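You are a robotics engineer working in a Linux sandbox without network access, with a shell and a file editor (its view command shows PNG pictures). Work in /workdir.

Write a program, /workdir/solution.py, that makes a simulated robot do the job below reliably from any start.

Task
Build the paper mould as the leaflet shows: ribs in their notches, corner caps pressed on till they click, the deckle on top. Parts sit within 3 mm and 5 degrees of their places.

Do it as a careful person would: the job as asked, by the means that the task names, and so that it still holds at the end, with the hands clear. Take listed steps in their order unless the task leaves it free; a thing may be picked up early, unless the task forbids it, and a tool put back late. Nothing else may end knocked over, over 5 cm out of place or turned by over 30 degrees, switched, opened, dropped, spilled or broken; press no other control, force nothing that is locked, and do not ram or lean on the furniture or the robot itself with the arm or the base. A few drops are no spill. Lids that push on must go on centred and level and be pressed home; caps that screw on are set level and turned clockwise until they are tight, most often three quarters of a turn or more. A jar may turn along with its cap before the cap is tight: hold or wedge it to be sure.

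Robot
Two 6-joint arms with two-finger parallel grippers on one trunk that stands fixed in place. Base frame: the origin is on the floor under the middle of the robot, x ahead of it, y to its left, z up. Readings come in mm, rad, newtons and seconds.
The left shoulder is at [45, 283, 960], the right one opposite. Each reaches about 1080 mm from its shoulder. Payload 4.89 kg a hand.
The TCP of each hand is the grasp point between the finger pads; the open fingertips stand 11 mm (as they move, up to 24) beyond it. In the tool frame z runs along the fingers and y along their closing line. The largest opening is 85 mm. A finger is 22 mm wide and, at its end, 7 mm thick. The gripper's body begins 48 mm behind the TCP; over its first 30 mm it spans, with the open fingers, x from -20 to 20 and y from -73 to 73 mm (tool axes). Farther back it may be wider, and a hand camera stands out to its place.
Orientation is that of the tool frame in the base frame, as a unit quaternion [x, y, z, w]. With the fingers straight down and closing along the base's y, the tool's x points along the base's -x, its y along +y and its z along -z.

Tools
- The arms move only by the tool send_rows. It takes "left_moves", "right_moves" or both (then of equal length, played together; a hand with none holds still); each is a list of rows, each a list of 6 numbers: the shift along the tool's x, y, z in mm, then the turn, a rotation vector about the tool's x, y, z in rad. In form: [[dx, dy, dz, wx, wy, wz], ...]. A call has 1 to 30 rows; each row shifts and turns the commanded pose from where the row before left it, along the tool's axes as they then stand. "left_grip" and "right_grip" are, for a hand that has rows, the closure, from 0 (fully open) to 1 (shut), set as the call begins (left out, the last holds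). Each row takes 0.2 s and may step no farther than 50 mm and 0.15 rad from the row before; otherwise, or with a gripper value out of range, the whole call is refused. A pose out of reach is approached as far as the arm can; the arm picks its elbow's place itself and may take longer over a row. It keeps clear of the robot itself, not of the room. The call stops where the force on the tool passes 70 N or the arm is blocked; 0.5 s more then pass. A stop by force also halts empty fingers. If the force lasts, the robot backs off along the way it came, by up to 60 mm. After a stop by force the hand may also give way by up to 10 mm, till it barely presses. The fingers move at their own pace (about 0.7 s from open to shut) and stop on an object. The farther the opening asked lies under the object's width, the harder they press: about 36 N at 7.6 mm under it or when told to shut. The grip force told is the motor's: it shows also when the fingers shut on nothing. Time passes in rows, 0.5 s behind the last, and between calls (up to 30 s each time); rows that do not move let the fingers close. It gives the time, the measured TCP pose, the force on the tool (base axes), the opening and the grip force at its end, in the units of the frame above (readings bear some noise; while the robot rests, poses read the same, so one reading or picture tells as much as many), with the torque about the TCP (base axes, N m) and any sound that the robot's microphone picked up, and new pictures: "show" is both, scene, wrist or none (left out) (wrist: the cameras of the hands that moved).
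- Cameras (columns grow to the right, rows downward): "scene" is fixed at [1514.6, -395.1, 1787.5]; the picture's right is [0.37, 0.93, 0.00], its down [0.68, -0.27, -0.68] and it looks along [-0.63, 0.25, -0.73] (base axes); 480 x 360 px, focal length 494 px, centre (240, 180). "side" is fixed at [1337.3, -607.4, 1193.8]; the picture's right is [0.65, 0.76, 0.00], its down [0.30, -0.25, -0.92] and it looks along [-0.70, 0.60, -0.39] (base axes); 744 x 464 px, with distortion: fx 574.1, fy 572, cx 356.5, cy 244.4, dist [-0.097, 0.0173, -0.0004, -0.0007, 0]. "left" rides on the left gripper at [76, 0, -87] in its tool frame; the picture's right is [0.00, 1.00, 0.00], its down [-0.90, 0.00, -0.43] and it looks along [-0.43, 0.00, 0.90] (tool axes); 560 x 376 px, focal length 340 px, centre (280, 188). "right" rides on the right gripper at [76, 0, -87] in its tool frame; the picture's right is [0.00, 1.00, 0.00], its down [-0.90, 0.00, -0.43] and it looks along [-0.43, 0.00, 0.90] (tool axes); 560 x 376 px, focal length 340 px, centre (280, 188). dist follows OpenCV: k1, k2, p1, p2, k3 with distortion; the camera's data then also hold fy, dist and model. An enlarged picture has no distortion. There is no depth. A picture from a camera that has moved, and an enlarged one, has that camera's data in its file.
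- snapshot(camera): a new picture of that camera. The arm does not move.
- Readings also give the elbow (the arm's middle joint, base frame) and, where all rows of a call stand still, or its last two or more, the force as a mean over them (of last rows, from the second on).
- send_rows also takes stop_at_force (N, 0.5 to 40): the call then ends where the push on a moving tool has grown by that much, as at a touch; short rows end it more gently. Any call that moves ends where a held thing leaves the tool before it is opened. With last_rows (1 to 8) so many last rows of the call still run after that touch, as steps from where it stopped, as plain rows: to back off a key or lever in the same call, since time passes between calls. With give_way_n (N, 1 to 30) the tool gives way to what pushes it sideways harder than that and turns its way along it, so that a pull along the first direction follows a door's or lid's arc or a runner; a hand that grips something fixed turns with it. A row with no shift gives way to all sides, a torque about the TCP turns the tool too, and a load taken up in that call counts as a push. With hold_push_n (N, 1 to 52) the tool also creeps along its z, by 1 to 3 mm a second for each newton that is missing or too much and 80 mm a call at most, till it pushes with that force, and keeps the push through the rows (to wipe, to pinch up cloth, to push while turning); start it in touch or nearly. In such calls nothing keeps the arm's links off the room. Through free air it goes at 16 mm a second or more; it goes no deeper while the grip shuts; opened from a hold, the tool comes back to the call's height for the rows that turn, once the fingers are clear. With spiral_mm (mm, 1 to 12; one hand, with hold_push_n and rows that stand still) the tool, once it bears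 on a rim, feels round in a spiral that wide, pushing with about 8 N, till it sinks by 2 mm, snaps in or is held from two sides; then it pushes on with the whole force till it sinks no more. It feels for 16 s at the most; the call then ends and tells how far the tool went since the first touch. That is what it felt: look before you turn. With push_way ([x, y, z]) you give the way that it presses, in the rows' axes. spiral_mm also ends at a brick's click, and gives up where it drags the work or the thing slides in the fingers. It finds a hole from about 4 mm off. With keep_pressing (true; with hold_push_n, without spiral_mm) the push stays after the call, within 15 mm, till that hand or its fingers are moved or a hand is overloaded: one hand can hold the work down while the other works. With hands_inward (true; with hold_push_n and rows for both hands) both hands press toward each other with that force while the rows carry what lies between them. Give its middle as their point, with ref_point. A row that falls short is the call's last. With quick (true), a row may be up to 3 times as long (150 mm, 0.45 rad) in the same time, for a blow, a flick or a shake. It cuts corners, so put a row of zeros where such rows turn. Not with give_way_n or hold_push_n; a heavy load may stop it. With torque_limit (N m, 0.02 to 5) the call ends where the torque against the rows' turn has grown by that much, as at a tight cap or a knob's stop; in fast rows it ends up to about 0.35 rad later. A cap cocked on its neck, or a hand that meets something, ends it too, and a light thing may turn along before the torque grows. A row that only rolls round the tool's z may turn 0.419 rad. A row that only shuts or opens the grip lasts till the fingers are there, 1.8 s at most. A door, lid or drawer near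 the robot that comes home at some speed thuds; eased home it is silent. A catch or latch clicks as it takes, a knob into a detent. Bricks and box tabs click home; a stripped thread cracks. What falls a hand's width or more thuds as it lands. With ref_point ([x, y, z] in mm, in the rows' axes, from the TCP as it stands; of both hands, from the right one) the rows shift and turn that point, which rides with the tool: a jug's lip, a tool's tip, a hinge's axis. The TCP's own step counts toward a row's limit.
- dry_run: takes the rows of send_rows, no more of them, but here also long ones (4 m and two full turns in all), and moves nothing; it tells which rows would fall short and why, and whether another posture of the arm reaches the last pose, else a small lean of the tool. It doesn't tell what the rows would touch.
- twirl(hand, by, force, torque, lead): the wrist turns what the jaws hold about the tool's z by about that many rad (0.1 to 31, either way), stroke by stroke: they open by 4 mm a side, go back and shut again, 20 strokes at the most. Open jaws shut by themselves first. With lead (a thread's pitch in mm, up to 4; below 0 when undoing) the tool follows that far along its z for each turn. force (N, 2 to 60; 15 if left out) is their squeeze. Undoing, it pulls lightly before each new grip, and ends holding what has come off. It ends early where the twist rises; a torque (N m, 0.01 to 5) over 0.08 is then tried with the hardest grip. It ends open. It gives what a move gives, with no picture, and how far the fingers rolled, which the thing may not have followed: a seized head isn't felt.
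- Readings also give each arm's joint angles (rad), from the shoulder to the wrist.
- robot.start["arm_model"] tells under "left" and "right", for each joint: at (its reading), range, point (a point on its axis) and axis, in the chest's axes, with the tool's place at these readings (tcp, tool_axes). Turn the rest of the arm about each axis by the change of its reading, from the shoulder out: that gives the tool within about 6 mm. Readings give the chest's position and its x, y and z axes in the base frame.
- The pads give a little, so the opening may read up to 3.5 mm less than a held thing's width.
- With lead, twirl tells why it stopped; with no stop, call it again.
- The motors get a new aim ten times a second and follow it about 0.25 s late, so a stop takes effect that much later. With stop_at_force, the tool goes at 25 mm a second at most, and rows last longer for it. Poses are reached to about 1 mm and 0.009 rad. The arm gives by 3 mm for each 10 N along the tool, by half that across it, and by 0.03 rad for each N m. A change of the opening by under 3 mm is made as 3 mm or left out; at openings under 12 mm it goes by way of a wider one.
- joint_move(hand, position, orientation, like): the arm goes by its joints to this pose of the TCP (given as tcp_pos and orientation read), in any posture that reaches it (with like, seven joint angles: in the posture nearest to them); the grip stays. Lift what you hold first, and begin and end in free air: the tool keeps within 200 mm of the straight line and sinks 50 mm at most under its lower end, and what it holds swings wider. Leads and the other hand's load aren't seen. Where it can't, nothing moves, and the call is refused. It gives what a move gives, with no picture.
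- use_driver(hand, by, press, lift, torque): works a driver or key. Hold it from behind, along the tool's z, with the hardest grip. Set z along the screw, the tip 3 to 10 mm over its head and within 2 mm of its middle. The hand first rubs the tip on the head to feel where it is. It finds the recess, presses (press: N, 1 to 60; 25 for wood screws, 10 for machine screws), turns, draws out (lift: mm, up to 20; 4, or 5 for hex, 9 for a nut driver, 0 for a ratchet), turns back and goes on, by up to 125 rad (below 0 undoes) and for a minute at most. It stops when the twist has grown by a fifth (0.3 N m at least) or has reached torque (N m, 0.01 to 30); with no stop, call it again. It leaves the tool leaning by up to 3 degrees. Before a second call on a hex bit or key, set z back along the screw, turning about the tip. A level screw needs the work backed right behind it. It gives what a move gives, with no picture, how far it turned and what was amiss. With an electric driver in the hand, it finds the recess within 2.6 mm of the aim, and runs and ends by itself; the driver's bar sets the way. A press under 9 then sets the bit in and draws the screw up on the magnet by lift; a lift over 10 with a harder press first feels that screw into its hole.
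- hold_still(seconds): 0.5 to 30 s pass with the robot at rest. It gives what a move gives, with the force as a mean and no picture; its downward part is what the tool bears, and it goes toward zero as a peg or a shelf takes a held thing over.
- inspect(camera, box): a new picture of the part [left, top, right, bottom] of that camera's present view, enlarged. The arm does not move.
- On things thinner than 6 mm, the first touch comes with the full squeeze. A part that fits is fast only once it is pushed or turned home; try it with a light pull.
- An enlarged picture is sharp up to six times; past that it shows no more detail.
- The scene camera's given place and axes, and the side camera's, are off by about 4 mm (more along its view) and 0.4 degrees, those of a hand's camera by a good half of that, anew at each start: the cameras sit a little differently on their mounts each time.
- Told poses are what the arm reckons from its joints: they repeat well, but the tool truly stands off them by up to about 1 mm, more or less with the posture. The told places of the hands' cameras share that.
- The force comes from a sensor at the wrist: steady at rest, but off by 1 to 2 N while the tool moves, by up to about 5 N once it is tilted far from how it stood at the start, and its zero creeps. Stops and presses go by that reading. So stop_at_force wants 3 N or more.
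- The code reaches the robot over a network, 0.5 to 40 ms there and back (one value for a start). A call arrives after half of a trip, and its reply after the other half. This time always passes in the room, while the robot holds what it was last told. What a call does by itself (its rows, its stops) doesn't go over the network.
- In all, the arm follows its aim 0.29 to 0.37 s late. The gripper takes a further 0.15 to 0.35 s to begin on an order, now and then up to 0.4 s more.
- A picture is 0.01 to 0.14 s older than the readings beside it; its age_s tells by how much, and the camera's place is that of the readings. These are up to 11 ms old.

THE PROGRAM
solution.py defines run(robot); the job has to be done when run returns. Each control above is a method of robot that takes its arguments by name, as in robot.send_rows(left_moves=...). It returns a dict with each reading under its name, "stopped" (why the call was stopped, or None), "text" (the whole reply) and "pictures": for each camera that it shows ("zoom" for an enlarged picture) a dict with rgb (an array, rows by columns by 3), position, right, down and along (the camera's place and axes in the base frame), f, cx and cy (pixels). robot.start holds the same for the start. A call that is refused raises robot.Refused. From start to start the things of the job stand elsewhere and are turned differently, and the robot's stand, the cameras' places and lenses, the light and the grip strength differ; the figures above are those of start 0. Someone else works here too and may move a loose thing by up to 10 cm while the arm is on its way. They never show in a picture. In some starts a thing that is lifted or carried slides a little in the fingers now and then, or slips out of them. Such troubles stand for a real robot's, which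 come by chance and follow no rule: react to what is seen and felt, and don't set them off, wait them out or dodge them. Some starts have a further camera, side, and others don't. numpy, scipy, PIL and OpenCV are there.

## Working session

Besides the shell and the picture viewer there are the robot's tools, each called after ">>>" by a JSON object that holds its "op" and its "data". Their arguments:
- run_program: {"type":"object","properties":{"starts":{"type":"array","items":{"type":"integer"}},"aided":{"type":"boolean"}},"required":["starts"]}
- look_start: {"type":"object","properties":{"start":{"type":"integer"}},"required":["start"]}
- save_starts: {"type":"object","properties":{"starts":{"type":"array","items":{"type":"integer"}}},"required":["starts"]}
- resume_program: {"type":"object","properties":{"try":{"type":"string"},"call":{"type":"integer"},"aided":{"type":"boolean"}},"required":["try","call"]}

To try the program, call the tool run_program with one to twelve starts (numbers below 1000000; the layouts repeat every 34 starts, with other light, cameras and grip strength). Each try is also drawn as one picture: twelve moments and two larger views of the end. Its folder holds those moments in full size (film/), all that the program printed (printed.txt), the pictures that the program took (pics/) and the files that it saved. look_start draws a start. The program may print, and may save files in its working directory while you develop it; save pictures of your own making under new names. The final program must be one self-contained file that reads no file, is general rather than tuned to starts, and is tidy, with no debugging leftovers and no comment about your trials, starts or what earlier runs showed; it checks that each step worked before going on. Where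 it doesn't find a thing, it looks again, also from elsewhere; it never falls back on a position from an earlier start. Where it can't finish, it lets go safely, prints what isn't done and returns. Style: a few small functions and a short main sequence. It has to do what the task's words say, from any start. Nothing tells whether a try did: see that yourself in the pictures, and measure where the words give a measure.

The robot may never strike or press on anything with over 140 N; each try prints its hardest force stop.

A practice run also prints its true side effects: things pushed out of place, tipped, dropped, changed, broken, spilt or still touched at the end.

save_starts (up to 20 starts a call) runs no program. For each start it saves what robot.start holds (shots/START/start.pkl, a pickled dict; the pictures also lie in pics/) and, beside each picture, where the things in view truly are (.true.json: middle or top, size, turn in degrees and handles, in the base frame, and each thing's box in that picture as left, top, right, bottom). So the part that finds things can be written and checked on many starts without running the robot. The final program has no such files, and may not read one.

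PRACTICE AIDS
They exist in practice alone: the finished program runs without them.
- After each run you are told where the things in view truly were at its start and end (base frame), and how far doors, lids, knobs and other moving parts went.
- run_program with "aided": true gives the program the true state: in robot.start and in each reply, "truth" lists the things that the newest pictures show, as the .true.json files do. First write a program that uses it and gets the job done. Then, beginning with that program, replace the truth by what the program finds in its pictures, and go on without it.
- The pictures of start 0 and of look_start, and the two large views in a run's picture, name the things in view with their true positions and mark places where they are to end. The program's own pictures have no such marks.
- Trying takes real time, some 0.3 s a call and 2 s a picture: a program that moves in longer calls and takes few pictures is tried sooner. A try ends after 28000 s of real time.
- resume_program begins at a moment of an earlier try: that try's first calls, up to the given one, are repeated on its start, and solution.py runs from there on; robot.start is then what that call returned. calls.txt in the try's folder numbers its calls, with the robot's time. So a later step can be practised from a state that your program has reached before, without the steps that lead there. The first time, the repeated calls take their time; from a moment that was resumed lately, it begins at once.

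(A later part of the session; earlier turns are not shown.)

```bash
cd /workdir; cat src/d_bench.py src/e_handle.py | head -330
```

```text
# ---------------------------------------------------------------- the bench and what lies on it

KIT = ["side rail"] * 2 + ["end rail"] * 2 + ["rib"] * 4 + ["screen"] + ["cap"] * 4 + ["deckle"]
TABLE_HEIGHT, LEAFLET_HEIGHT, LEAFLET_SLOPE = 740.0, 265.0, 1.1
LEAFLET_BOXES = box(-225, 225, 0, 300, -150, 2)[None]
CALIBRATION_VIEWS = [(-1.9, 0, 230), (0, 0, 230), (1.9, 0, 230), (1.57, 0.45, 190), (0, 0.45, 190), (0, -0.1, 160)]


class Bench:
    """The robot and what it knows: mat, leaflet, free ground, loose parts and parts in place."""

    def __init__(self, robot):
        self.robot, self.table, self.heard = robot, TABLE_HEIGHT, []
        self.arms = [Arm(self, side) for side in ("left", "right")]
        self.mat = self.leaflet = self.plan = self.ground = self.at_hand = None
        self.loose, self.built, self.setbacks = [], {}, 0

    @property
    def parts(self):
        return self.loose + list(self.built.values())

    @property
    def site(self):
        """The ground that the frame will cover."""
        return Thing("screen", self.mat.pose)

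    @property
    def loose_screen(self):
        return next((part for part in self.loose if part.kind == "screen"), None)

    def nearest_arm(self, point):
        return min(self.arms, key=lambda arm: np.linalg.norm(arm.base - point))

    def send(self, paths, **options):
        """Plays lists of poses on one or both arms; gives the reason if the call was stopped."""
        reply = self.robot.send_rows(**{arm.side + "_moves": arm.rows(p) for arm, p in paths.items()}, **options)
        for arm in self.arms:
            arm.read(reply)
        for arm, poses in paths.items():
            arm.aim = arm.pose if reply["stopped"] else poses[-1]
        self.heard.append(str(reply.get("heard")))
        return reply["stopped"]

    def clicked(self):
        return "snap" in "".join(self.heard)

    def whim(self, count):
        """Random extra costs that grow with the step's setbacks, so that a failed choice is not just repeated."""
        return np.random.default_rng(self.setbacks).random(count) * max(0, self.setbacks - 1) * 2

    def leaflet_gap(self, points):
        """Distance to the leaflet; till that is found, to the height of its top."""
        if self.leaflet is None:
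            return points[..., 2] - self.table - LEAFLET_HEIGHT
        return box_distance(apply(np.linalg.inv(self.leaflet @ turned(x=LEAFLET_SLOPE)), points), LEAFLET_BOXES)

    def look_at(self, arm, point, distance, towards=UP):
        """A view of the point, in a list that is empty if the arm cannot get one."""
        pose, cost = arm.outlook(point, distance, towards)
        if np.isinf(cost):
            return []
        arm.travel(pose)
        return [arm.view()]

    def sweep(self, xs, ys, distance):
        """Views down on a grid of table points: the first row by the left arm, the last by the right."""
        views = []
        for arm, y in zip((self.arms[0], self.arms[1]), ys):
            for x in xs:
                views += self.look_at(arm, np.array([x, y, self.table]), distance)
        return views

    def find_workplace(self):
        """Finds the mat and the leaflet from high above; gives the views."""
        for arm in self.arms:
            arm.rise(self.table + 370 - arm.aim[2, 3], 45.0)
        views = []
        for xs, ys in (((330, 560, 790, 1000), (170, -160)), ((440, 670, 900), (300, -30))):
            views += self.sweep(xs, ys, 460)
            for arm in self.arms:
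                pixels = np.vstack([view.rgb.reshape(-1, 3)[::7] for view in views if view.arm is arm])
                arm.table_blue = np.median(pixels[warmth(pixels / 150) < np.percentile(warmth(pixels / 150), 12)], 0)
            plan, mat = Plan(views, (680, 100, self.table), (450, 420)), Thing("mat", None)
            green, table = plan.field(is_mat), plan.field(is_table)
            score, x, y, yaw = plan.matches(outline_pattern(mat.shape.solid), mat.radius,
                                            green + 0.3 * plan.field(is_part), 1 - green, 1)[0]
            sheet = plan.matches(leaflet_pattern, 270, plan.field(is_paper), table, 1, 1.2)[0]
            DEBUG("workplace", score, x, y, yaw, sheet)
            if score > 0.35 and sheet[0] > 0.12:
                mat.pose = lying(x, y, self.table, yaw)
                self.mat, self.leaflet = mat, lying(*sheet[1:3], self.table, sheet[3])
                return views
        raise Trouble("the mat and the leaflet were not found")

    def calibrate_cameras(self, overview):
        """Looks at the mat from several ways, to learn its place and how the cameras truly sit."""
        views = []
        for arm in self.arms[::-1]:
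            way = self.mat.place - arm.base
            for yaw, pitch, height in CALIBRATION_VIEWS:
                for back in (0, 60, 120):
                    pose = (lying(*self.mat.place - back * unit(way * [1, 1, 0]), np.arctan2(way[1], way[0]) + yaw)
                            @ shifted(z=height) @ FINGERS_DOWN @ turned(y=pitch))
                    if arm.can_take([pose], 15)[0]:
                        arm.travel(pose)
                        views.append(arm.view())
                        break
        fitting = calibrate([self.mat], views + best_views(self.mat, overview, 4))
        DEBUG("calibration", fitting, self.mat.pose, [step_between(arm.told_mount, arm.mount) for arm in self.arms])
        if fitting < 0.4:
            raise Trouble("the cameras could not be set on the mat")
        self.mat.pose, self.table = levelled(self.mat.pose), self.mat.place[2]
        return views

    def search_views(self, near):
        """Ever further sets of views: round a point, if one is given, then of the whole table."""
        if near is not None:
            yield [view for x, y in ((-70, -60), (70, -60), (70, 60), (-70, 60))
                   for view in self.look_at(self.nearest_arm(near), np.r_[near[:2] + (x, y), self.table], 280)]
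        for xs, ys, distance in (((-260, -20, 220, 400), (90, -150), 400), ((-330, -170, 0, 170, 330), (40, -200), 300),
                                 ((-250, -80, 90, 260), (160, -80), 300)):
            yield self.sweep(self.mat.place[0] + xs, self.mat.place[1] + ys, distance)

    def find_missing_parts(self, views=(), near=None):
        """Looks for the parts whose places are not known, till all are found."""
        seen = []
        for more in itertools.chain([views], self.search_views(near)):
            seen += more
            if seen:
                plan = Plan(seen, (*self.mat.place[:2] + (40, 20), self.table + 8), (500, 340))
                self.loose += find_parts(self.missing(), plan, seen, self.parts, self.table)
                self.plan = self.plan or plan
            if not self.missing():
                break
        DEBUG("loose", self.loose, self.missing())

    def missing(self):
        kinds = list(KIT)
        for part in self.parts:
            kinds.remove(part.kind)
        return kinds

    def map_ground(self):
        """Notes, for each cell of the plan, how far the bare table reaches round it."""
        bare = self.plan.field(is_table) > 0.5
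        for thing in self.parts + [self.mat]:
            off = thing.plan_distance(self.plan.points)
            if thing.kind != "screen":
                bare |= off < 7
        bare = cv2.morphologyEx(np.uint8(bare), cv2.MORPH_CLOSE, np.ones((3, 3), np.uint8))
        self.ground = Plan.CELL * cv2.distanceTransform(np.pad(bare, 1), cv2.DIST_L2, 3)[1:-1, 1:-1]

    def room_at(self, points):
        cells = np.rint((points[..., :2] - self.plan.points[0, 0, :2]) / Plan.CELL).astype(int)
        cells = np.clip(cells, 0, np.array(self.ground.shape[::-1]) - 1)
        return self.ground[cells[..., 1], cells[..., 0]]

    def label_contrast(self, rail):
        """How much more brass the middle of the rail's outer face looks than the rest of it."""
        label = apply(rail.pose, [[x, -11.8, z] for x in range(-22, 23, 2) for z in range(6, 17, 2)])
        wood = apply(rail.pose, [[s * x, -11.2, z] for s in (-1, 1) for x in range(34, 60, 2) for z in range(6, 17, 2)])
        for lean, arm in itertools.product((0.7, 0.45), sorted(self.arms, key=lambda a: np.linalg.norm(a.base - rail.place))):
            towards = np.cos(lean) * UP - np.sin(lean) * rail.pose[:3, 1]
            for view in self.look_at(arm, rail.place + 11 * UP, 240, towards):
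                search([rail], [view], self.parts, 3.0)
                fit([rail], [view], self.parts, LYING_SPREAD)
                view, shades = arm.view(rail.place + 11 * UP, 2.5), []
                for points in (label, wood):
                    shown = view.shows(points, [part for part in self.parts if part is not rail])
                    if shown.mean() > 0.3 and unit(rail.place - view.camera[:3, 3]) @ rail.pose[:3, 1] > 0.25:
                        red, green, blue = (view.colours(view.project(points[shown]))[:, 0] / arm.table_blue).T
                        shades.append(np.median((green - blue) / (red + green + blue + 0.05)))
                DEBUG("label", shades, view)
                if len(shades) == 2:
                    return shades[0] - shades[1]
        return None

    def labelled_rail(self):
        rails = [part for part in self.loose if part.kind == "side rail"]
        contrasts = [self.label_contrast(rail) for rail in rails]
        known = [c for c in contrasts if c is not None]
        if not known:
            raise Trouble("the side rails' outer faces could not be seen")
        return rails[int(np.argmax([0.06 if c is None else c for c in contrasts]))]


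# ---------------------------------------------------------------- picking up and setting down

GRIP_WIDTH = {"side rail": 22.0, "end rail": 22.0, "rib": 8.0, "cap": 13.0, "deckle": 22.0}
TIP_HEIGHTS = {"side rail": (7, 17), "end rail": (7, 17), "rib": (2.5, 9), "cap": (2.5, 6), "deckle": (2.5, 8)}
LEAD = {"side rail": 8.0, "end rail": 28.0, "rib": 18.0, "cap": 22.0, "deckle": 22.0, "screen": 18.0}
TOLERANCE = {"side rail": (0.4, 0.5), "end rail": (0.5, 0.6), "rib": (0.7, 0.3), "cap": (0.35, 0.35), "deckle": (0.8, 1.0)}
APPROACH = [0, -4, -11, 0, 0, -0.03]
HELD_SPREAD = [3, 0.7, 0.7, 0.004, 0.02, 0.01]
FRAME_SPREAD = [2, 2, 1.2, 0.003, 0.003, 0.015]
LEVEL_SPREAD = [1, 1, 0.001, 0.00001, 0.00001, 0.01]
FINGER_PLAY, LOOK_HEIGHT = 5.0, 65.0


def grips(kind, plain):
    """Tool poses in the part's frame that take it, with their costs; plain ones are upright and central."""
    handles = {"cap": [(turned(z=k * np.pi / 6), 0) for k in range(6)], "side rail": [(np.eye(4), 68)],
               "deckle": [(shifted(x=s * PIN_X) @ turned(z=np.pi / 2), 34) for s in (-1, 1)]
               + [(shifted(y=s * PIN_Y), 51) for s in (-1, 1)]}.get(kind, [(np.eye(4), 51)])
    pitches = (0,) if plain else (0, -0.25, 0.25, -0.5, 0.5)
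    rolls = (0, -0.15, 0.15, -0.3, 0.3, -0.45, 0.45) if kind == "rib" and not plain else (0,)
    styles = [(0, pitch, roll) for pitch in pitches for roll in rolls] + [(1, 0, 0)]
    poses, costs = [], []
    for (handle, length), flip, (shallow, pitch, roll) in itertools.product(handles, (0, np.pi), styles):
        height = TIP_HEIGHTS[kind][shallow] + 11 * abs(np.sin(pitch)) + 13 * abs(np.sin(roll))
        tool = (turned(z=flip) @ shifted(0, -(11 - height) * np.tan(roll), height) @ FINGERS_DOWN @ turned(x=roll)
                @ turned(y=pitch) @ shifted(z=-fingertip_reach(0)))
        for along in np.arange(-length, length + 1, 17):
            if not plain or abs(along) <= length / 2:
                poses.append(handle @ shifted(x=along) @ tool)
                costs.append(abs(along) / 20 + 3 * abs(pitch) + 12 * abs(roll) + 4 * shallow
                             + (kind == "deckle" and length > 40))
    return np.array(poses), np.array(costs)


def squared(holds):
    """The holds once the pads have turned a rib, taken aslant, flat against them."""
    holds = np.asarray(holds)
    roll = np.arctan2(holds[..., 2, 1], holds[..., 1, 1])
    roll = np.where(np.abs(holds[..., 1, 1]) > 0.6, (roll + np.pi / 2) % np.pi - np.pi / 2, 0)
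    turns = np.array([shifted(z=11) @ turned(x=-r) @ shifted(z=-11) for r in np.ravel(roll)])
    return turns.reshape(holds.shape) @ holds


def finger_room(poses, width, things):
    """For each tool pose, how far the fingers, opened round this width, stay from the things."""
    gap = width + 2 * FINGER_PLAY
    points = [[x, s * (gap / 2 + y), 24 - z] for s in (-1, 1) for x in (-11, -5, 0, 5, 11)
              for y, z in ((0, 0), (8, 0), (8, 5), (15, 7), (15, 16), (15, 25))]
    points = apply(poses, points)
    return np.min([thing.distance(points).min(1) for thing in things] + [np.full(len(poses), 99.0)], axis=0)


def grip_costs(bench, arm, thing, pose, holds):
    """What speaks against each of these holds of the thing lying at this pose."""
    tools = levelled(pose) @ holds
    room = finger_room(tools, GRIP_WIDTH[thing.kind], [part for part in bench.parts if part is not thing])
    able = arm.can_take(tools, 12) & arm.can_take(raised(tools, LOOK_HEIGHT), 8) & (room > -1.5)
    return np.where(able, np.maximum(5 - room, 0) ** 2 / 6 + 0.1 * np.abs(arm.posture(tools)[1]), np.inf)


def plan_move(bench, thing, pose, goals, plain):
    """The best arm, hold and index of the goal for taking the thing there from this pose, or None."""
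    holds, costs = grips(thing.kind, plain)
    best, least, gripped = None, np.inf, squared(holds)
    for arm in bench.arms:
        start = costs + bench.whim(len(costs)) + grip_costs(bench, arm, thing, pose, holds) + 0.5 * arm.parked
        for index, goal in enumerate(goals if np.isfinite(start).any() else ()):
            total = start + grip_costs(bench, arm, thing, goal, gripped)
            total += 0.2 * abs(yaw_of(np.linalg.inv(pose) @ goal))
            if total.min() < least:
                best, least = (arm, holds[total.argmin()], index), total.min()
    return best


def refit(bench, thing, view):
    """Measures a loose part anew, near where it was last seen."""
    search([thing], [view], bench.parts, 4.0, (0, 1) if thing.kind == "cap" else (0, 1, 5))
    fitting = fit([thing], [view], bench.parts, LYING_SPREAD)
    DEBUG("refit", thing, fitting, view)
    if fitting < (0.35 if thing.kind == "screen" else 0.5):
        raise Trouble(f"the {thing.kind} is no longer where it was")


def check_hold(arm):
    if abs(arm.gap - GRIP_WIDTH[arm.held.kind]) > 4:
        raise Trouble(f"the {arm.held.kind} is not in the fingers")


def measure_held(bench, arm, views):
    """Finds how the part sits in the fingers, also after it has slid in them."""
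    check_hold(arm)
    thing, pads, trials = arm.held, arm.pose @ shifted(z=11), []
    for reach in (0, 3, 8):
        thing.pose = arm.load
        if reach:
            search([thing], views[:1], [], reach, (0, 2, 4), pads)
        trials.append((fit([thing], views, bench.parts, HELD_SPREAD, pivot=pads), thing.pose))
        if reach and max(trial[0] for trial in trials) > 0.7:
            break
    fitting, thing.pose = max(trials, key=lambda trial: trial[0])
    DEBUG("held", thing, [t[0] for t in trials], step_between(arm.load, thing.pose), views)
    if fitting < 0.4:
        raise Trouble(f"the {thing.kind} does not sit in the fingers")
    arm.grip = np.linalg.inv(thing.pose) @ arm.pose


def frame_middle(bench):
    return bench.built["labelled side rail"].pose @ shifted(y=PIN_Y)


def measure_frame(bench, views, extra=()):
    """Measures the parts in place anew, as one body."""
    if bench.built:
        built, middle = [*bench.built.values(), *extra], frame_middle(bench)
        level = lying(*middle[:2, 3], bench.table + MAT_THICKNESS + 1, yaw_of(middle))
        move_together(built, middle, step_between(middle, level))
        search(built, views[:1], bench.parts, 3.0, pivot=level)
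        fitting = fit(built, views, bench.parts, FRAME_SPREAD, (2, 1.5, 1, 0.6, 0.4), frame_middle(bench))
        DEBUG("frame", fitting, step_between(middle, frame_middle(bench)), views)
        if fitting < 0.35:
            raise Trouble("the frame is no longer where it was")


def measure_pin(bench, seat, views):
    """Measures the pin at this seat by itself, and shifts the frame to suit."""
    pin = Thing("pin", seat)
    fitting = fit([pin], views, [part for part in bench.loose if part.kind == "cap"], LEVEL_SPREAD)
    DEBUG("pin", fitting, step_between(seat, pin.pose))
    if fitting > 0.5:
        move_together(bench.built.values(), seat, step_between(seat, pin.pose) * [1, 1, 0, 0, 0, 0])


def grasp(bench, arm, thing, hold):
    width = GRIP_WIDTH[thing.kind]
    arm.travel(raised(levelled(thing.pose) @ hold, LOOK_HEIGHT))
    refit(bench, thing, arm.view())
    goal = levelled(thing.pose) @ hold
    others = [part for part in bench.parts if part is not thing]
    arm.set_gap(width + 2 * np.clip(finger_room(goal[None], width, others)[0] + FINGER_PLAY - 1, 2.5, FINGER_PLAY))
    arm.slide(raised(goal, 40))
    if arm.slide(goal, 5.0, stop_at_force=7):
        raise Trouble(f"the fingers met something on the way to the {thing.kind}")
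```

```bash
cd /workdir; cat src/d_bench.py src/e_handle.py | tail -n +331
```

```text
    arm.set_gap(0)
    off = step_between(goal, arm.pose)
    arm.held, arm.grip, arm.origin = thing, squared(hold) @ stepped(off * [1, 0, 1, 0, 1, 0]), goal
    DEBUG("gripped", thing, arm.gap, off)
    check_hold(arm)


def way_clear(thing, other, way, gap):
    """The shift along this way that leaves the gap, as seen from above, between the thing and the other."""
    shifts = np.arange(45)[:, None] * unit(way * [1, 1, 0])
    return next((s for s in shifts if other.plan_distance(thing.outline + s).min() >= gap), shifts[-1])


def pick(bench, arm, thing, hold):
    """Takes the part, draws it out from under the screen's edge if need be, and lifts it."""
    bench.at_hand, screen = thing, bench.loose_screen
    grasp(bench, arm, thing, hold)
    out = way_clear(thing, screen, thing.place - screen.place, 3) if screen else np.zeros(3)
    if out.any():
        arm.slide(shifted(*out) @ arm.aim, 3.0)
    arm.rise(15, 8.0)
    check_hold(arm)


def let_go(arm):
    arm.set_gap(min(arm.gap + 2 * FINGER_PLAY, 85))
    if arm.held:
        arm.held.pose = arm.load
    arm.held = None
    arm.rise(LOOK_HEIGHT, 12.0)
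    arm.set_gap(85)


def put_back(arm):
    """Sets what the hand still holds down where it came from, and opens the hand."""
    DEBUG("put back", arm.pose, arm.gap, arm.view())
    if arm.held and arm.gap > 3:
        arm.travel(raised(arm.origin, 30), 25.0)
        arm.rise(-33, 1.5, stop_at_force=4)
    let_go(arm)


def lower(arm, goal, force=4):
    """Lowers the held part till it meets something; gives how far above the goal it then is."""
    depth = arm.load[2, 3] - goal[2, 3]
    stopped = arm.rise(-depth - 2.5 - force / 4, 1.5, stop_at_force=force)
    short = arm.load[2, 3] - goal[2, 3]
    DEBUG("lowered", short, stopped, arm.force, step_between(goal, arm.load))
    return short


def free_spots(bench, thing):
    """Poses on the bare table, outside the building site, where the thing could lie; the nearest first."""
    main = bench.nearest_arm(bench.mat.place)
    places = bench.plan.points[::8, ::8].reshape(-1, 3) - [0, 0, 8]
    places = places[(bench.room_at(places) > 15) | (thing.kind == "deckle")]
    places = places[main.can_take([shifted(*p + 80 * UP) @ FINGERS_DOWN for p in places], 40)]
    yaws = yaw_of(thing.pose) + np.pi / 8 * np.arange(-3, 5) * (thing.kind != "cap")
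    poses = np.array([turned(z=yaw) for yaw in np.unique(yaws)])[None].repeat(len(places), 0)
    poses[..., :3, 3] = places[:, None]
    poses = poses.reshape(-1, 4, 4)
    outline = Thing(thing.kind, np.eye(4)).outline[::2]
    poses = poses[bench.room_at(apply(poses, outline)).min(1) > 12]
    for other in [bench.site, bench.mat] + [part for part in bench.parts if part is not thing]:
        poses = poses[other.plan_distance(apply(poses, outline)).min(1) > {"screen": 38, "mat": 2}.get(other.kind, 24)]
    turn = np.abs(np.sin([yaw_of(pose) - yaw_of(thing.pose) for pose in poses]))
    return poses[np.argsort(np.linalg.norm(poses[:, :3, 3] - thing.place, axis=1) + 40 * turn)]


def set_aside(bench, thing):
    """Lays a loose part on a free spot from which it can later be taken to the mat; tells if it could."""
    on_mat = [bench.mat.pose @ shifted(z=30) @ turned(z=k * np.pi / 2) for k in range(4)]
    for spot in free_spots(bench, thing)[::3][:60]:
        move = plan_move(bench, thing, thing.pose, [spot], False)
        if move and plan_move(bench, thing, spot, on_mat, True):
            arm, hold, _ = move
            DEBUG("aside", thing, spot, arm.side, hold)
            pick(bench, arm, thing, hold)
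            arm.travel(raised(spot @ arm.grip, 15), 30.0)
            measure_held(bench, arm, [arm.view()])
            lower(arm, spot)
            let_go(arm)
            thing.pose = levelled(shifted(z=bench.table - thing.place[2]) @ thing.pose)
            refit(bench, thing, arm.view())
            return True
    return False


def sight(bench, arm, seat, close):
    """Measures the held part and the frame in the same pictures."""
    views = [arm.view()]
    if close:
        length = arm.held.shape.half[0] - 10 if arm.held.kind != "cap" else 0
        ends = apply(raised(seat(), 18), [[s * length, 0, 0] for s in (-1, 1)])
        views.append(arm.view(min(ends, key=lambda p: np.linalg.norm(p - views[0].camera[:3, 3])), 2.5))
    measure_held(bench, arm, views)
    measure_frame(bench, views)
    if close and arm.held.kind == "cap":
        measure_pin(bench, seat(), views[1:])


def misfit(arm, seat):
    """The level step from the held part to its seat, and its size in parts of what is allowed."""
    miss = step_between(levelled(arm.load), seat) * [1, 1, 0, 0, 0, 1]
    along, across = TOLERANCE[arm.held.kind]
    return miss, max(abs(miss[0]) / along, (abs(miss[1]) + abs(miss[5]) * (arm.held.radius - 8)) / across)


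def align(bench, arm, seat):
    """Brings the held part over its seat, always arriving the same way, till it is seen to be in line."""
    trim = np.zeros(6)
    for attempt in range(20):
        aim = raised(seat() @ stepped(trim), LEAD[arm.held.kind]) @ arm.grip
        if arm.follow(glide(arm.aim, aim @ stepped(APPROACH), 15) + [raised(aim, h) for h in (9, 6, 3, 0)]):
            raise Trouble(f"the {arm.held.kind} was lost over its place")
        check_hold(arm)
        miss, size = misfit(arm, seat())
        trim += 0.7 * miss
        DEBUG("settle", attempt, miss, size)
        if size < 1 + 0.05 * attempt or attempt == 0:
            sight(bench, arm, seat, True)
            DEBUG("align", attempt, *misfit(arm, seat()))
            if misfit(arm, seat())[1] < 1 + 0.05 * attempt:
                return


def insert(bench, arm, seat):
    """Lowers the held part into its seat; where it meets a rim, lifts it and lines it up anew."""
    kind = arm.held.kind
    for _ in range(6):
        align(bench, arm, seat)
        short = lower(arm, seat(), 5 if kind in ("rib", "side rail") else 9)
        check_hold(arm)
        if short < (4.5 if kind == "cap" else 3):
            return
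        arm.rise(max(LEAD[kind] - short, 6), 6.0)
    raise Trouble(f"the {kind} does not go into its place")


def press_cap(bench, seat):
    """Presses the cap with the shut fingertips till it clicks."""
    top = lying(*seat[:3, 3], 0) @ shifted(z=CAP_HEIGHT + fingertip_reach(0))
    turns = np.array([top @ turned(z=k * np.pi / 6) @ FINGERS_DOWN for k in range(12)])
    ways = [(arm, pose) for arm in bench.arms for pose in turns[arm.can_take(turns, 5) & arm.can_take(raised(turns, 20), 5)]]
    if not ways:
        raise Trouble("neither arm can press the cap")
    arm, touch = max(ways, key=lambda way: way[1][:3, 0] @ way[0].aim[:3, 0] - 3 * way[0].parked)
    arm.set_gap(0)
    arm.travel(raised(touch, 8), 20.0)
    arm.rise(-12, 1.5, stop_at_force=5)
    DEBUG("touch", step_between(touch, arm.pose), arm.force)
    for force in (25, 40, 52, 52):
        if not bench.clicked():
            arm.follow([arm.aim] * 8, hold_push_n=force)
            DEBUG("pressed", force, step_between(touch, arm.pose), arm.force, bench.heard[-1])
    arm.rise(LOOK_HEIGHT, 8.0)
    arm.set_gap(85)
    arm.catch_up()
    if not bench.clicked():
        raise Trouble("the cap does not click")


def seat_turns(kind):
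    """The turns about the upright with which a part fits its seat just as well."""
    return [turned(z=turn) for turn in {"side rail": [0], "cap": np.arange(12) * np.pi / 6}.get(kind, [0, np.pi])]


def move_to_seat(bench, thing, seat):
    return plan_move(bench, thing, thing.pose, seat @ seat_turns(thing.kind), thing.kind != "deckle")


def fit_in(bench, thing, seat):
    """Takes a loose part to its seat."""
    move = move_to_seat(bench, thing, seat())
    if not move:
        raise Trouble(f"no hold takes the {thing.kind} to its place")
    arm, hold, index = move
    DEBUG("fit in", thing, arm.side, hold)

    def goal():
        return seat() @ seat_turns(thing.kind)[index]

    pick(bench, arm, thing, hold)
    arm.travel(raised(goal() @ arm.grip, 55), 30.0)
    sight(bench, arm, goal, False)
    insert(bench, arm, goal)
    let_go(arm)
    thing.pose = lying(*thing.place[:2], goal()[2, 3], yaw_of(thing.pose))


def offset_from(thing, seat):
    """How far the thing's farthest point lies from where it would in the seat, seen from above."""
    points = thing.shape.solid.reshape(-1, 3) * (thing.kind != "cap")
    offsets = apply(thing.pose, points) - apply(seat @ seat_turns(thing.kind), points)
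    return np.linalg.norm(offsets[..., :2], axis=2).max(1).min()


def frame_views(bench):
    """A view down on the mat and two enlarged ones, by the arm that is at work if it can."""
    for arm in sorted(bench.arms, key=lambda arm: (arm.parked, np.linalg.norm(arm.base - bench.mat.place))):
        views = bench.look_at(arm, bench.mat.place + 20 * UP, 260)
        if views:
            return views + [arm.view(point, 2.0) for point in apply(bench.mat.pose, [[-60, 0, 20], [60, 0, 20]])]
    raise Trouble("neither arm can look at the mat")


def measure_singly(bench, part, views, reach):
    """Measures where one part in place lies; tells if it is there at all."""
    old = part.pose
    search([part], views, bench.parts, reach, (0, 1) if part.kind == "cap" else (0, 1, 5))
    fitting = fit([part], views, bench.parts, LEVEL_SPREAD if bench.built else FRAME_SPREAD)
    DEBUG("  single", part, fitting, step_between(old, part.pose))
    return fitting > 0.5


def is_seated(bench, part, seat):
    """Looks down on the frame, measures it anew and tells if this part is in its seat."""
    views = frame_views(bench)
    measure_frame(bench, views, [part])
    for other in bench.built.values() if bench.loose_screen not in (None, part) else ():
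        measure_singly(bench, other, views, 1.0)
    there = measure_singly(bench, part, views, 2.0)
    DEBUG("placed", part, there, offset_from(part, seat()), views)
    return there and offset_from(part, seat()) < 2.5


def find_frame(bench):
    """Measures the frame after a knock; side rails that are not yet joined count as loose if they are gone."""
    if bench.built:
        views, rails = frame_views(bench), list(bench.built.items())[:2]
        search(list(bench.built.values()), views[:1], bench.parts, 15.0, pivot=frame_middle(bench))
        for name, rail in rails[::-1] if "screen" not in bench.built else ():
            search([rail], views[:1], bench.parts, 8.0)
            if not measure_singly(bench, rail, views, 2.0) and "end rail 1" not in bench.built:
                bench.built = dict(rails[:rails.index((name, rail))])
        measure_frame(bench, views)


def true_up(bench, rail, seat):
    """Slides the plain side rail back to its seat if it has been pushed out of line."""
    for _ in range(3):
        move = offset_from(rail, seat()) > 2 and plan_move(bench, rail, rail.pose, [seat()], True)
        if move:
            arm, hold, _ = move
            DEBUG("true up", offset_from(rail, seat()))
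            before = rail.pose
            grasp(bench, arm, rail, hold)
            arm.slide(seat() @ np.linalg.inv(before) @ arm.aim, 1.0, stop_at_force=10)
            let_go(arm)
            find_frame(bench)
```

```bash
cd /workdir; cat src/f_main.py dev/wrap.py dev/build.sh dev/ed.py
```

```text
# ---------------------------------------------------------------- the screen, carried between both hands

SCREEN_GAP, SCREEN_TIPS, SCREEN_SQUEEZE = 62.0, 4.0, 14.0
SCREEN_SPREAD = [2, 2, 1, 0.01, 0.01, 0.02]
SCREEN_PLAY, SCREEN_ROOM = 3.5, 31.0


def screen_holds():
    """Pairs of tool poses in the screen's frame, with the fingers' narrow sides at two opposite edges."""
    for lean, (turn, half) in itertools.product((0, -0.15, 0.15), ((np.pi / 2, 80), (0, 105), (np.pi, 105))):
        height = fingertip_reach(SCREEN_GAP) - SCREEN_TIPS - 28 * abs(lean)
        yield np.array([turned(z=turn) @ turned(x=lean) @ turned(z=side) @ shifted(half + 11, 0, height)
                        @ turned(z=np.pi) @ FINGERS_DOWN for side in (0, np.pi)])


def screen_way(start, seat):
    """The stops of the screen from where it lies to above its seat."""
    above = raised(seat, LEAD["screen"] + 8)
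    lifted = raised(start, above[2, 3] - start[2, 3])
    return [lifted, lying((lifted[0, 3] + above[0, 3]) / 2, *above[1:3, 3], yaw_of(above)), above]


def edge_room(tools, things):
    """How far the fingers stay from the things as they come down beside the screen's edges."""
    return finger_room(tools @ shifted(x=SCREEN_PLAY), SCREEN_GAP - 2 * FINGER_PLAY, things).min()


def clear_edges(bench, screen, tools):
    for part in list(bench.loose):
        if part is not screen and edge_room(tools, [part]) < 4 and not set_aside(bench, part):
            raise Trouble(f"a {part.kind} is in the way of the screen")
    bench.at_hand = screen


def push_screen_back(bench):
    """Slides the screen back on its rest where it leaves too little room beside the frame."""
    screen = bench.loose_screen
    if not screen or bench.site.plan_distance(screen.outline).min() > SCREEN_ROOM - 3:
        return
    edges = [tool for hold in itertools.islice(screen_holds(), 2) for tool in hold]
    edge = min(edges, key=lambda tool: np.linalg.norm((screen.pose @ tool)[:3, 3] - bench.mat.place))
    push = way_clear(screen, bench.site, -(screen.pose @ edge)[:3, 0], SCREEN_ROOM)
    ways = [(arm, edge @ shifted(x=SCREEN_PLAY) @ turned(z=flip)) for flip in (0, np.pi) for arm in bench.arms[::-1]]
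    ways = [(arm, tool) for arm, tool in ways
            if arm.can_take([shifted(*s) @ screen.pose @ tool for s in (0 * UP, LOOK_HEIGHT * UP, push)]).all()]
    if not ways:
        raise Trouble("neither arm can push the screen back")
    arm, tool = ways[0]
    DEBUG("push", screen, push, arm.side, tool)
    clear_edges(bench, screen, screen.pose @ edge[None])
    arm.travel(raised(screen.pose @ tool, LOOK_HEIGHT))
    arm.set_gap(SCREEN_GAP)
    refit(bench, screen, arm.view())
    arm.slide(raised(levelled(screen.pose) @ tool, 25))
    stopped = arm.rise(-25, 4.0, stop_at_force=7) or arm.slide(shifted(*push + SCREEN_PLAY * unit(push)) @ arm.aim, 3.0)
    arm.slide(shifted(*-2 * unit(push)) @ arm.aim)
    arm.rise(LOOK_HEIGHT)
    arm.set_gap(85)
    if stopped:
        raise Trouble("the fingers met something beside the screen")
    screen.pose = shifted(*push) @ screen.pose
    refit(bench, screen, arm.view())


def screen_hold_cost(bench, screen, seat, hold):
    stops = [raised(screen.pose, LOOK_HEIGHT), screen.pose] + screen_way(screen.pose, seat) + [raised(seat, 5)]
    way = np.array([pose for a, b in zip(stops, stops[1:]) for pose in glide(a, b, 30)])
    paths = [way @ tool @ shifted(x=SCREEN_PLAY) for tool in hold]
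    left, right = (arm.posture(path)[2] for arm, path in zip(bench.arms, paths))
    apart = np.linalg.norm(left[:, :, None, :3] - right[:, None, :, :3], axis=3) - left[:, :, None, 3] - right[:, None, :, 3]
    room = edge_room(screen.pose @ hold, bench.built.values())
    if room < 1 or apart.min() < 20 or not all(arm.can_take(path).all() for arm, path in zip(bench.arms, paths)):
        return np.inf
    leaflet = min((bench.leaflet_gap(balls[..., :3]) - balls[..., 3]).min() for balls in (left, right))
    return max(0, 25 - leaflet) / 10 + 50 * (1 + hold[0, 2, 2]) + abs(hold[0, 0, 3]) / 200


def move_both(bench, goals, pace, **options):
    count = max(len(glide(arm.aim, goal, pace)) for arm, goal in zip(bench.arms, goals))
    return bench.send({arm: glide(arm.aim, goal, pace, count=count) for arm, goal in zip(bench.arms, goals)}, **options)


def carry_screen(bench, screen, poses):
    """Carries the screen through these poses, the hands pressing on its edges."""
    for i in range(0, len(poses), 30):
        changes = np.array(poses[i:i + 30]) @ np.linalg.inv(screen.pose)
        bench.send({arm: list(changes @ arm.aim) for arm in bench.arms}, hold_push_n=SCREEN_SQUEEZE, hands_inward=True)
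        screen.pose = changes[-1] @ screen.pose
        left, right = bench.arms
        width = np.linalg.norm(left.pose[:3, 3] - right.pose[:3, 3]) - 22
        DEBUG("carry", width, left.force, right.force)
        if np.abs(2 * screen.shape.half - width).min() > 3.5:
            raise Trouble("the hands have no hold on the screen")


def sight_screen(bench, screen, seat):
    """Each camera measures the two holes and pins on its side; gives the move that brings them in line."""
    holes, pins = [], []
    for arm in bench.arms:
        near = sorted(([x, y, 0] for x, y in CORNERS), key=lambda p: np.linalg.norm(apply(screen.pose, p) - arm.pose[:3, 3]))[:2]
        views = [arm.view()] + [arm.view(point, 3.0) for point in apply(screen.pose, near)]
        search([screen], views[:1], [], 3.0)
        fitting = fit([screen], views, bench.parts, SCREEN_SPREAD)
        DEBUG("screen", screen, fitting, views)
        if fitting < 0.4:
            raise Trouble("the screen has slipped")
        measure_frame(bench, views)
        holes.extend(apply(screen.pose, near))
        pins.extend(apply(seat(), near))
    DEBUG("holes", (np.array(pins) - holes)[:, :2].ravel())
    change = level_change(holes, pins)
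    return change, np.linalg.norm(apply(change, holes) - holes, axis=1).max()


def level_change(points, goals):
    """The level shift and turn that best take the points to their goals."""
    a, b = (np.array(p)[:, 0] + 1j * np.array(p)[:, 1] for p in (points, goals))
    turn = np.angle(np.vdot(a - a.mean(), b - b.mean()))
    shift = b.mean() - a.mean() * np.exp(1j * turn)
    return lying(shift.real, shift.imag, 0, turn)


def thread_screen(bench, screen, seat):
    """Lines the held screen up over the pins and lowers it on to them, as far as the fingertips allow."""
    for attempt in range(12):
        change, error = sight_screen(bench, screen, seat)
        over = raised(change @ screen.pose, seat()[2, 3] + LEAD["screen"] - screen.place[2])
        if attempt and error < 0.5 + 0.1 * attempt:
            tips = min(arm.pose[2, 3] for arm in bench.arms) - fingertip_reach(SCREEN_GAP)
            drop, before = max(tips - seat()[2, 3] - 1.5, LEAD["screen"] - 7), bench.arms[0].pose[2, 3]
            stopped = move_both(bench, [raised(arm.aim, -drop) for arm in bench.arms], 1.0, stop_at_force=6)
            screen.pose = raised(screen.pose, bench.arms[0].pose[2, 3] - before)
            DEBUG("threaded", drop, screen.place[2] - seat()[2, 3], stopped, [arm.force for arm in bench.arms])
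            if screen.place[2] - seat()[2, 3] < 8.5:
                return
        carry_screen(bench, screen, glide(screen.pose, over, 2.0, count=4))
    raise Trouble("the screen does not go on to the pins")


def lay_screen(bench, screen, seat):
    screen.pose = levelled(screen.pose @ turned(z=np.pi * (np.cos(yaw_of(screen.pose) - yaw_of(seat())) < 0)))
    hold = min(screen_holds(), key=partial(screen_hold_cost, bench, screen, seat()))
    if np.isinf(screen_hold_cost(bench, screen, seat(), hold)):
        raise Trouble("no hold takes the screen to its place")
    DEBUG("screen hold", list(hold))
    beside = hold @ shifted(x=SCREEN_PLAY)
    clear_edges(bench, screen, np.vstack([screen.pose @ hold, raised(seat(), 5) @ hold]))
    for arm, tool in zip(bench.arms, beside):
        arm.travel(raised(screen.pose @ tool, LOOK_HEIGHT), together=arm is bench.arms[1])
        arm.set_gap(SCREEN_GAP)
    for arm in bench.arms:
        refit(bench, screen, arm.view())
    origin = screen.pose = levelled(screen.pose)
    move_both(bench, raised(origin @ beside, 25), 20.0)
    if move_both(bench, origin @ beside, 4.0, stop_at_force=7):
        raise Trouble("the fingers met something on the way to the screen")
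    try:
        carry_screen(bench, screen, [origin] * 8)
        for stop in screen_way(origin, seat()):
            carry_screen(bench, screen, glide(screen.pose, stop, 4.0))
        thread_screen(bench, screen, seat)
    finally:
        move_both(bench, [arm.aim @ shifted(x=9) for arm in bench.arms], 2.0)
        move_both(bench, [raised(arm.aim, LOOK_HEIGHT) for arm in bench.arms], 20.0)
        for arm in bench.arms:
            arm.set_gap(85)
            arm.catch_up()
    screen.pose = seat()


# ---------------------------------------------------------------- the leaflet's steps

def leaflet_steps(bench):
    """Kind and seat of each part in turn, by name; a seat follows the side rails as last measured."""
    def on_rails(x, height=0.0):
        first, second = bench.built["labelled side rail"], bench.built["plain side rail"]
        return np.array([apply(first.pose, [x, 0, height]), apply(second.pose, [-x, 0, height])])

    def across(x, height):
        a, b = on_rails(x, height)
        return lying(*(a + b) / 2, np.arctan2(b[1] - a[1], b[0] - a[0]))

    def on_pins(height):
        pins = np.vstack([on_rails(x, height) for x in (-PIN_X, PIN_X)])
        return raised(level_change(CORNERS, pins), pins[:, 2].mean())

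    top = FRAME_HEIGHT + SCREEN_THICKNESS
    steps = [("labelled side rail", "side rail", lambda: bench.mat.pose @ shifted(0, -PIN_Y, MAT_THICKNESS)),
             ("plain side rail", "side rail",
              lambda: levelled(bench.built["labelled side rail"].pose) @ shifted(y=2 * PIN_Y) @ turned(z=np.pi))]
    steps += [(f"end rail {i + 1}", "end rail", partial(across, x, 0)) for i, x in enumerate((-PIN_X, PIN_X))]
    steps += [(f"rib {i + 1}", "rib", partial(across, x, NOTCH_FLOOR)) for i, x in enumerate(NOTCHES)]
    steps += [("screen", "screen", partial(on_pins, FRAME_HEIGHT))]
    steps += [(f"cap {i + 1}", "cap", lambda x=x, y=y: shifted(*on_rails(x, top)[int(y > 0)])) for i, (x, y) in enumerate(CORNERS)]
    steps += [("deckle", "deckle", partial(on_pins, top))]
    return {name: (kind, seat) for name, kind, seat in steps}


def clear_site(bench, keep):
    """Lays aside all loose parts but this one that are in the way of the frame."""
    for _ in range(2):
        parts = [part for part in bench.loose if part is not keep and part.kind != "screen"
                 and bench.site.plan_distance(part.outline).min() < 20]
        stuck = [part for part in parts if not set_aside(bench, part)]
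    if any(bench.site.plan_distance(part.outline).min() < 2 for part in stuck):
        raise Trouble(f"a {stuck[0].kind} lies on the mat and cannot be moved")


def choose_part(bench, name, kind, seat):
    """The loose part to fit next: one that can go straight to the seat, if need be after it is laid down anew."""
    if not any(part.kind == kind for part in bench.loose):
        bench.find_missing_parts()
    choice = sorted([part for part in bench.loose if part.kind == kind], key=lambda part: offset_from(part, seat))
    if not choice:
        raise Trouble(f"no loose {kind} is in sight")
    if name == "labelled side rail":
        choice = [bench.labelled_rail()]
    clear_site(bench, choice[0])
    for part in choice:
        if kind == "screen" or offset_from(part, seat) < 2 or move_to_seat(bench, part, seat):
            return part
    for part in choice:
        if set_aside(bench, part):
            return part
    raise Trouble(f"no hold takes a {kind} to its place")


def do_step(bench, steps, name):
    kind, seat = steps[name]
    if kind == "end rail":
        true_up(bench, bench.built["plain side rail"], steps["plain side rail"][1])
    part = choose_part(bench, name, kind, seat())
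    clear_site(bench, part)
    if len(bench.built) < 2:
        push_screen_back(bench)
    bench.at_hand = part
    if offset_from(part, seat()) > 2:
        (lay_screen if kind == "screen" else fit_in)(bench, part, seat)
    if kind == "cap" and not bench.clicked():
        press_cap(bench, seat())
    if not is_seated(bench, part, seat):
        raise Trouble(f"the {kind} is not in its place")
    bench.loose.remove(part)
    bench.built[name], bench.at_hand, bench.setbacks = part, None, 0
    bench.heard.clear()


def free_hands(bench):
    for arm in bench.arms:
        if not arm.parked:
            put_back(arm)


def take_stock(bench, kind, seat):
    """After a setback: frees the hands, then finds the frame and the part that was being handled."""
    free_hands(bench)
    part, bench.at_hand = bench.at_hand, None
    bench.loose = [other for other in bench.loose if other is not part]
    count = len(bench.built)
    find_frame(bench)
    if part and part.kind == kind and len(bench.built) == count and offset_from(part, seat()) < 15:
        bench.loose.append(Thing(kind, seat()))
        if not is_seated(bench, bench.loose[-1], seat):
            bench.loose.pop()
    if bench.missing():
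        bench.find_missing_parts(near=part and part.place)


def build(bench, steps):
    """Does the steps in their order, taking stock and trying again after each setback."""
    failed = None
    for _ in range(3 * len(steps)):
        try:
            if failed:
                take_stock(bench, *steps[failed])
            failed = next((name for name in steps if name not in bench.built), None)
            if failed is None:
                return
            DEBUG("STEP", failed)
            do_step(bench, steps, failed)
            failed = None
        except Trouble as trouble:
            DEBUG("TROUBLE", trouble)
            print(f"{failed}: {trouble}")
            bench.setbacks += 1
            if bench.setbacks > 4:
                return


def run(robot):
    bench = Bench(robot)
    DEBUG("bench", bench)
    steps = leaflet_steps(bench)
    try:
        overview = bench.find_workplace()
        bench.find_missing_parts(overview + bench.calibrate_cameras(overview))
        bench.map_ground()
        build(bench, steps)
    except (Trouble, robot.Refused) as trouble:
        print("Stopped:", trouble)
    try:
        free_hands(bench)
        for arm in bench.arms:
            arm.park()
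    except (Trouble, robot.Refused) as trouble:
        print("The arms are not parked:", trouble)
    undone = [name for name in steps if name not in bench.built]
    print("Not done: " + ", ".join(undone) if undone else "The mould is built.")


# ======== dev wrapper
import pickle, traceback, time
np.set_printoptions(precision=2, suppress=True, linewidth=220)
_D = {"bench": None, "n": 0, "rec": None, "dump": []}
def _fmt(a):
    if isinstance(a, Thing): return f"<{a.kind} {a.place.round(1)} {np.degrees(yaw_of(a.pose)):.1f}>"
    if isinstance(a, View): return f"v{a.id}"
    if isinstance(a, np.ndarray) and a.shape == (4, 4): return f"P{a[:3,3].round(1)}{Rotation.from_matrix(a[:3,:3]).as_euler('xyz',degrees=True).round(1)}"
    if isinstance(a, np.ndarray) and a.shape == (6,): return f"[{a[0]:.2f} {a[1]:.2f} {a[2]:.2f}|{a[3]*1e3:.0f} {a[4]*1e3:.0f} {a[5]*1e3:.1f}]"
    if isinstance(a, (list, tuple)): return "(" + " ".join(_fmt(x) for x in a) + ")"
    if isinstance(a, (float, np.floating)): return f"{a:.2f}"
    return str(a).replace("\n", " ")
_vinit = View.__init__
def _vi(self, picture, arm):
    _vinit(self, picture, arm)
    self.id = len(_D["rec"].log) - 1 if _D["rec"] else -1
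View.__init__ = _vi
def DEBUG(tag, *args):
    if tag == "bench": _D["bench"] = args[0]; return
    b = _D["bench"]
    if tag == "trials": args = (args[0], " ".join(f"{t[0]:.2f}/{t[1]:.2f}" for t in args[1]))
    if tag == "built": args = args[1:]
    views = [v for a in args for v in (a if isinstance(a, list) else [a]) if isinstance(v, View)]
    if views and b:
        _D["dump"].append((tag, [(v.id, v.arm.side, v.tool, v.gap, v.arm.mount) for v in views], [(t.kind, t.pose) for t in b.parts]))
    print(f"#{len(_D['rec'].log) - 1}", tag, *[_fmt(a) for a in args], file=_D["out"], flush=True)
class Recorder:
    def __init__(s, robot):
        s._r = robot; s.start = robot.start; s.Refused = robot.Refused; s.log = []; s.keep('start', {}, robot.start)
    def keep(s, n, kw, r):
        r = dict(r)
        r['pictures'] = {k: {**p, 'rgb': cv2.imencode('.png', np.asarray(p['rgb']))[1]} for k, p in (r.get('pictures') or {}).items()}
        s.log.append((n, kw, r))
    def __getattr__(s, name):
        f = getattr(s._r, name)
        def call(**kw):
            r = f(**kw); s.keep(name, kw, r)
            if r.get("stopped") and "stop_at_force" not in kw: DEBUG("STOPPED", r["stopped"])
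            for line in r["text"].split("\n"):
                if "sound" in line or "heard" in line: DEBUG("SOUND", line)
            return r
        return call
_run = run
def run(robot):
    _D["rec"] = Recorder(robot); _D["out"] = open("log.txt", "w"); t0 = time.time()
    try:
        _run(_D["rec"])
    except Exception:
        DEBUG("CRASH", traceback.format_exc()); print(traceback.format_exc()[-400:])
    DEBUG("end", _D["rec"].log[-1][2].get("t"), time.time() - t0, time.process_time())
    pickle.dump((_D["rec"].log, _D["dump"]), open("rec.pkl", "wb"))
#!/bin/bash
cd /workdir
if [ "$1" = final ]; then cat src/*.py | grep -v '^ *DEBUG(' > solution.py; else cat src/*.py dev/wrap.py $1 > solution.py; fi
python3 -m py_compile solution.py && wc -l solution.py
class F:
    def __init__(s, name): s.p = '/workdir/src/' + name + '.py'; s.s = open(s.p).read()
    def sub(s, a, b):
        assert s.s.count(a) == 1, (s.p, a, s.s.count(a))
        s.s = s.s.replace(a, b); return s
    def cut(s, a, b, new):
        assert s.s.count(a) == 1, (s.p, a, s.s.count(a))
        i = s.s.index(a); j = s.s.index(b, i + 1) if b else len(s.s)
        s.s = s.s[:i] + new + s.s[j:]; return s
    def add(s, new): s.s += new; return s
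def save(*fs):
    for f in fs: open(f.p, 'w').write(f.s)
    print("saved")
```

View /workdir/start0/pics/000_side.png

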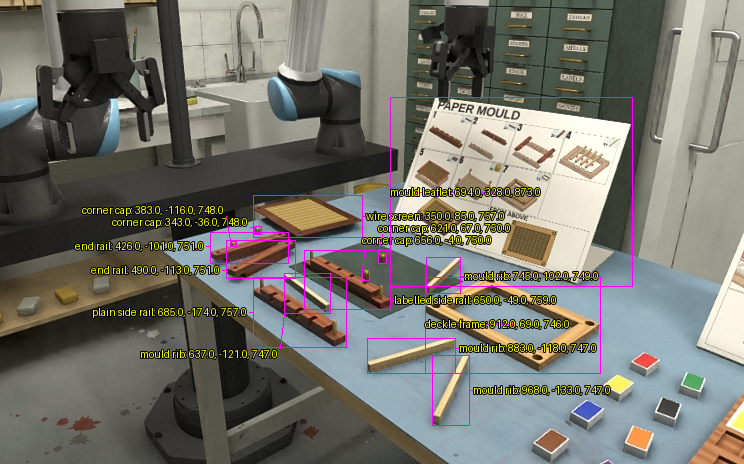

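```bash
cd /workdir; ls runs | tail -12; cat dev/near.py dev/sum.py dev/rv.py dev/calls.py dev/fake.py; ls runs/020_start105; nproc
```

```text
019_start102
019_start103
019_start104
019_start105
020_start100
020_start101
020_start102
020_start104
020_start106
020_start107
020_start108
020_start113
"""python3 dev/near.py RUN PATTERN before after [nth]: log lines round the nth match"""
import sys,glob,re
L=[re.sub(r'stopped in row (\d+)[^\[(]*(\([a-z ]*\))?[^\[(]*',r'stop\1 ',l.rstrip()) for l in open(glob.glob(f'/workdir/runs/{sys.argv[1]}/log.txt')[0]) if 'settle' not in l and 'trials' not in l]
ix=[i for i,l in enumerate(L) if re.search(sys.argv[2],l)]
i=ix[int(sys.argv[5]) if len(sys.argv)>5 else 0]
for l in L[max(0,i-int(sys.argv[3])):i+int(sys.argv[4])+1]: print(l[:170])
"""short digest of runs: python3 dev/sum.py PREFIX [tags]"""
import sys,glob,re
tags=sys.argv[2].split(',') if len(sys.argv)>2 else ['TROUBLE','CRASH','STOPPED','end']
for d in sorted(glob.glob(f'/workdir/runs/{sys.argv[1]}*/')):
    print('==',d.split('/')[-2]); step=''
    try: L=open(d+'log.txt').read().split('\n')
    except OSError: continue
    for l in L:
        w=l.split(' ',2)
        if len(w)<2: continue
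        if w[1]=='STEP': step=w[2]
        if w[1] in tags:
            l=l.replace('the commanded pose now lies on the row\'s line, as far along as the tool got','').replace('the force on the tool changed by as much as was asked','F').replace('the commanded pose is now the measured one','')
            print(f'[{step}]',l[-330:] if w[1]=='CRASH' else l[:int(sys.argv[3]) if len(sys.argv)>3 else 200])
"""python3 dev/rv.py RUN ids [cols scale]: draws recorded views with the model overlaid"""
from dbg import *
S.DEBUG=lambda *a:None
class A: pass
def rec(run):
    return pickle.load(open(glob.glob(f'/workdir/runs/{run}*/rec.pkl')[0],'rb'))
def pic(log,i):
    p=dict(list(log[i][2]['pictures'].values())[0]); p['rgb']=cv2.imdecode(p['rgb'],1); return p
def view(log,dump,i):
    for tag,vs,things in dump[::-1]:
        for id,side,tool,gap,mount in vs:
            if id==i:
                a=A(); a.pose,a.gap,a.mount,a.side=tool,gap,mount,side
                return S.View(pic(log,i),a),[S.Thing(*t) for t in things],tag
    return None,None,None
if __name__=='__main__':
    log,dump=rec(sys.argv[1]); ims=[]; lab=[]
    for i in eval(sys.argv[2]+','):
        v,T,tag=view(log,dump,abs(i))
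        ims.append(pic(log,abs(i))['rgb'] if v is None or i<0 else draw(v,T,T)); lab.append(f'{i} {tag}')
    mont(ims,cols=int(sys.argv[3]) if len(sys.argv)>3 else 3,scale=float(sys.argv[4]) if len(sys.argv)>4 else 1,labels=lab)
from rv import *
log,dump=rec(sys.argv[1])
for i in eval(sys.argv[2]):
    n,kw,r=log[i]
    sides=[s for s in('left','right') if s+'_moves' in kw] or ([kw['camera']] if kw.get('camera') in('left','right') else ['left','right'])
    print(i,n,{k:(len(v) if 'moves' in k else v) for k,v in kw.items()},r.get('t'),*[f"{s[0]} {r.get(s+'_tcp_pos')} F{r.get(s+'_wrist_force')} T{r.get(s+'_wrist_torque')} gap {r.get(s+'_finger_gap')} {r.get(s+'_gripper_force')}" for s in sides],(r.get('stopped') or '')[:70])
    if len(sys.argv)>3: print(r['text'])
"""a bench without robot, from the truth of a layout"""
from dbg import *
from lay import truth
S.DEBUG=lambda *a:None
KIND={'labelled side rail':'side rail','plain side rail':'side rail','end rail':'end rail','mould rib':'rib','wire screen':'screen','deckle frame':'deckle','corner cap':'cap'}
class R: pass
def bench(k):
    r=R(); r.start=pickle.load(open(f'/workdir/shots/{k}/start.pkl','rb'))
    return S.Bench(r)
def things(k):
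    out=[]
    for t in truth(k):
        if t['name'] not in KIND: continue
        kind=KIND[t['name']]; yaw=np.radians(t['yaw'])+(np.pi/2 if kind in('rib','end rail') else 0)
        p=S.lying(t['centre'][0],t['centre'][1],t['foot_top_z'][0],yaw)
        if not any(o.kind==kind and np.linalg.norm(o.place-p[:3,3])<5 for o in out): out.append(S.Thing(kind,p))
    return out
def leaflet(k):
    t=[t for t in truth(k) if t['name']=='mould leaflet'][0]
    return S.lying(t['centre'][0],t['centre'][1],740,np.radians(t['yaw']))@S.shifted(y=-100)
def mat(k):
    st=pickle.load(open(f'/workdir/shots/{k%34}/start.pkl','rb')); best=None
    g=np.array([(x,y,742.) for x in range(-120,121,8) for y in range(-96,97,8)])
    for x in range(500,901,50):
        for y in range(-180,221,50):
            sc=0
            for cam in ('scene','left','right'):
                p=st['pictures'][cam]; d=g+(x,y,0)-p['position']; z=d@p['along']
                u=(p['cx']+p['f']*(d@p['right'])/z).astype(int); v=(p['cy']+p['f']*(d@p['down'])/z).astype(int)
                rgb=np.asarray(p['rgb'],float); ok=(u>=0)&(v>=0)&(u<rgb.shape[1])&(v<rgb.shape[0])
                c=rgb[v[ok],u[ok]]
                sc+=(((c[:,1]>=c[:,0])&(c[:,1]>c[:,2]-4)&(c[:,1]<110)&(c[:,1]>22)).sum()-((c[:,2]>c[:,0]+18)&(c[:,2]>90)).sum())*(3 if cam=='scene' else 1)
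            if best is None or sc>best[0]: best=(sc,x,y)
    return S.lying(best[1],best[2],740,0)
def full(k):
    b=bench(k); b.leaflet=leaflet(k); b.loose=things(k); b.mat=S.Thing('mat',mat(k)); return b
2ls: cannot access 'runs/020_start105': No such file or directory
```

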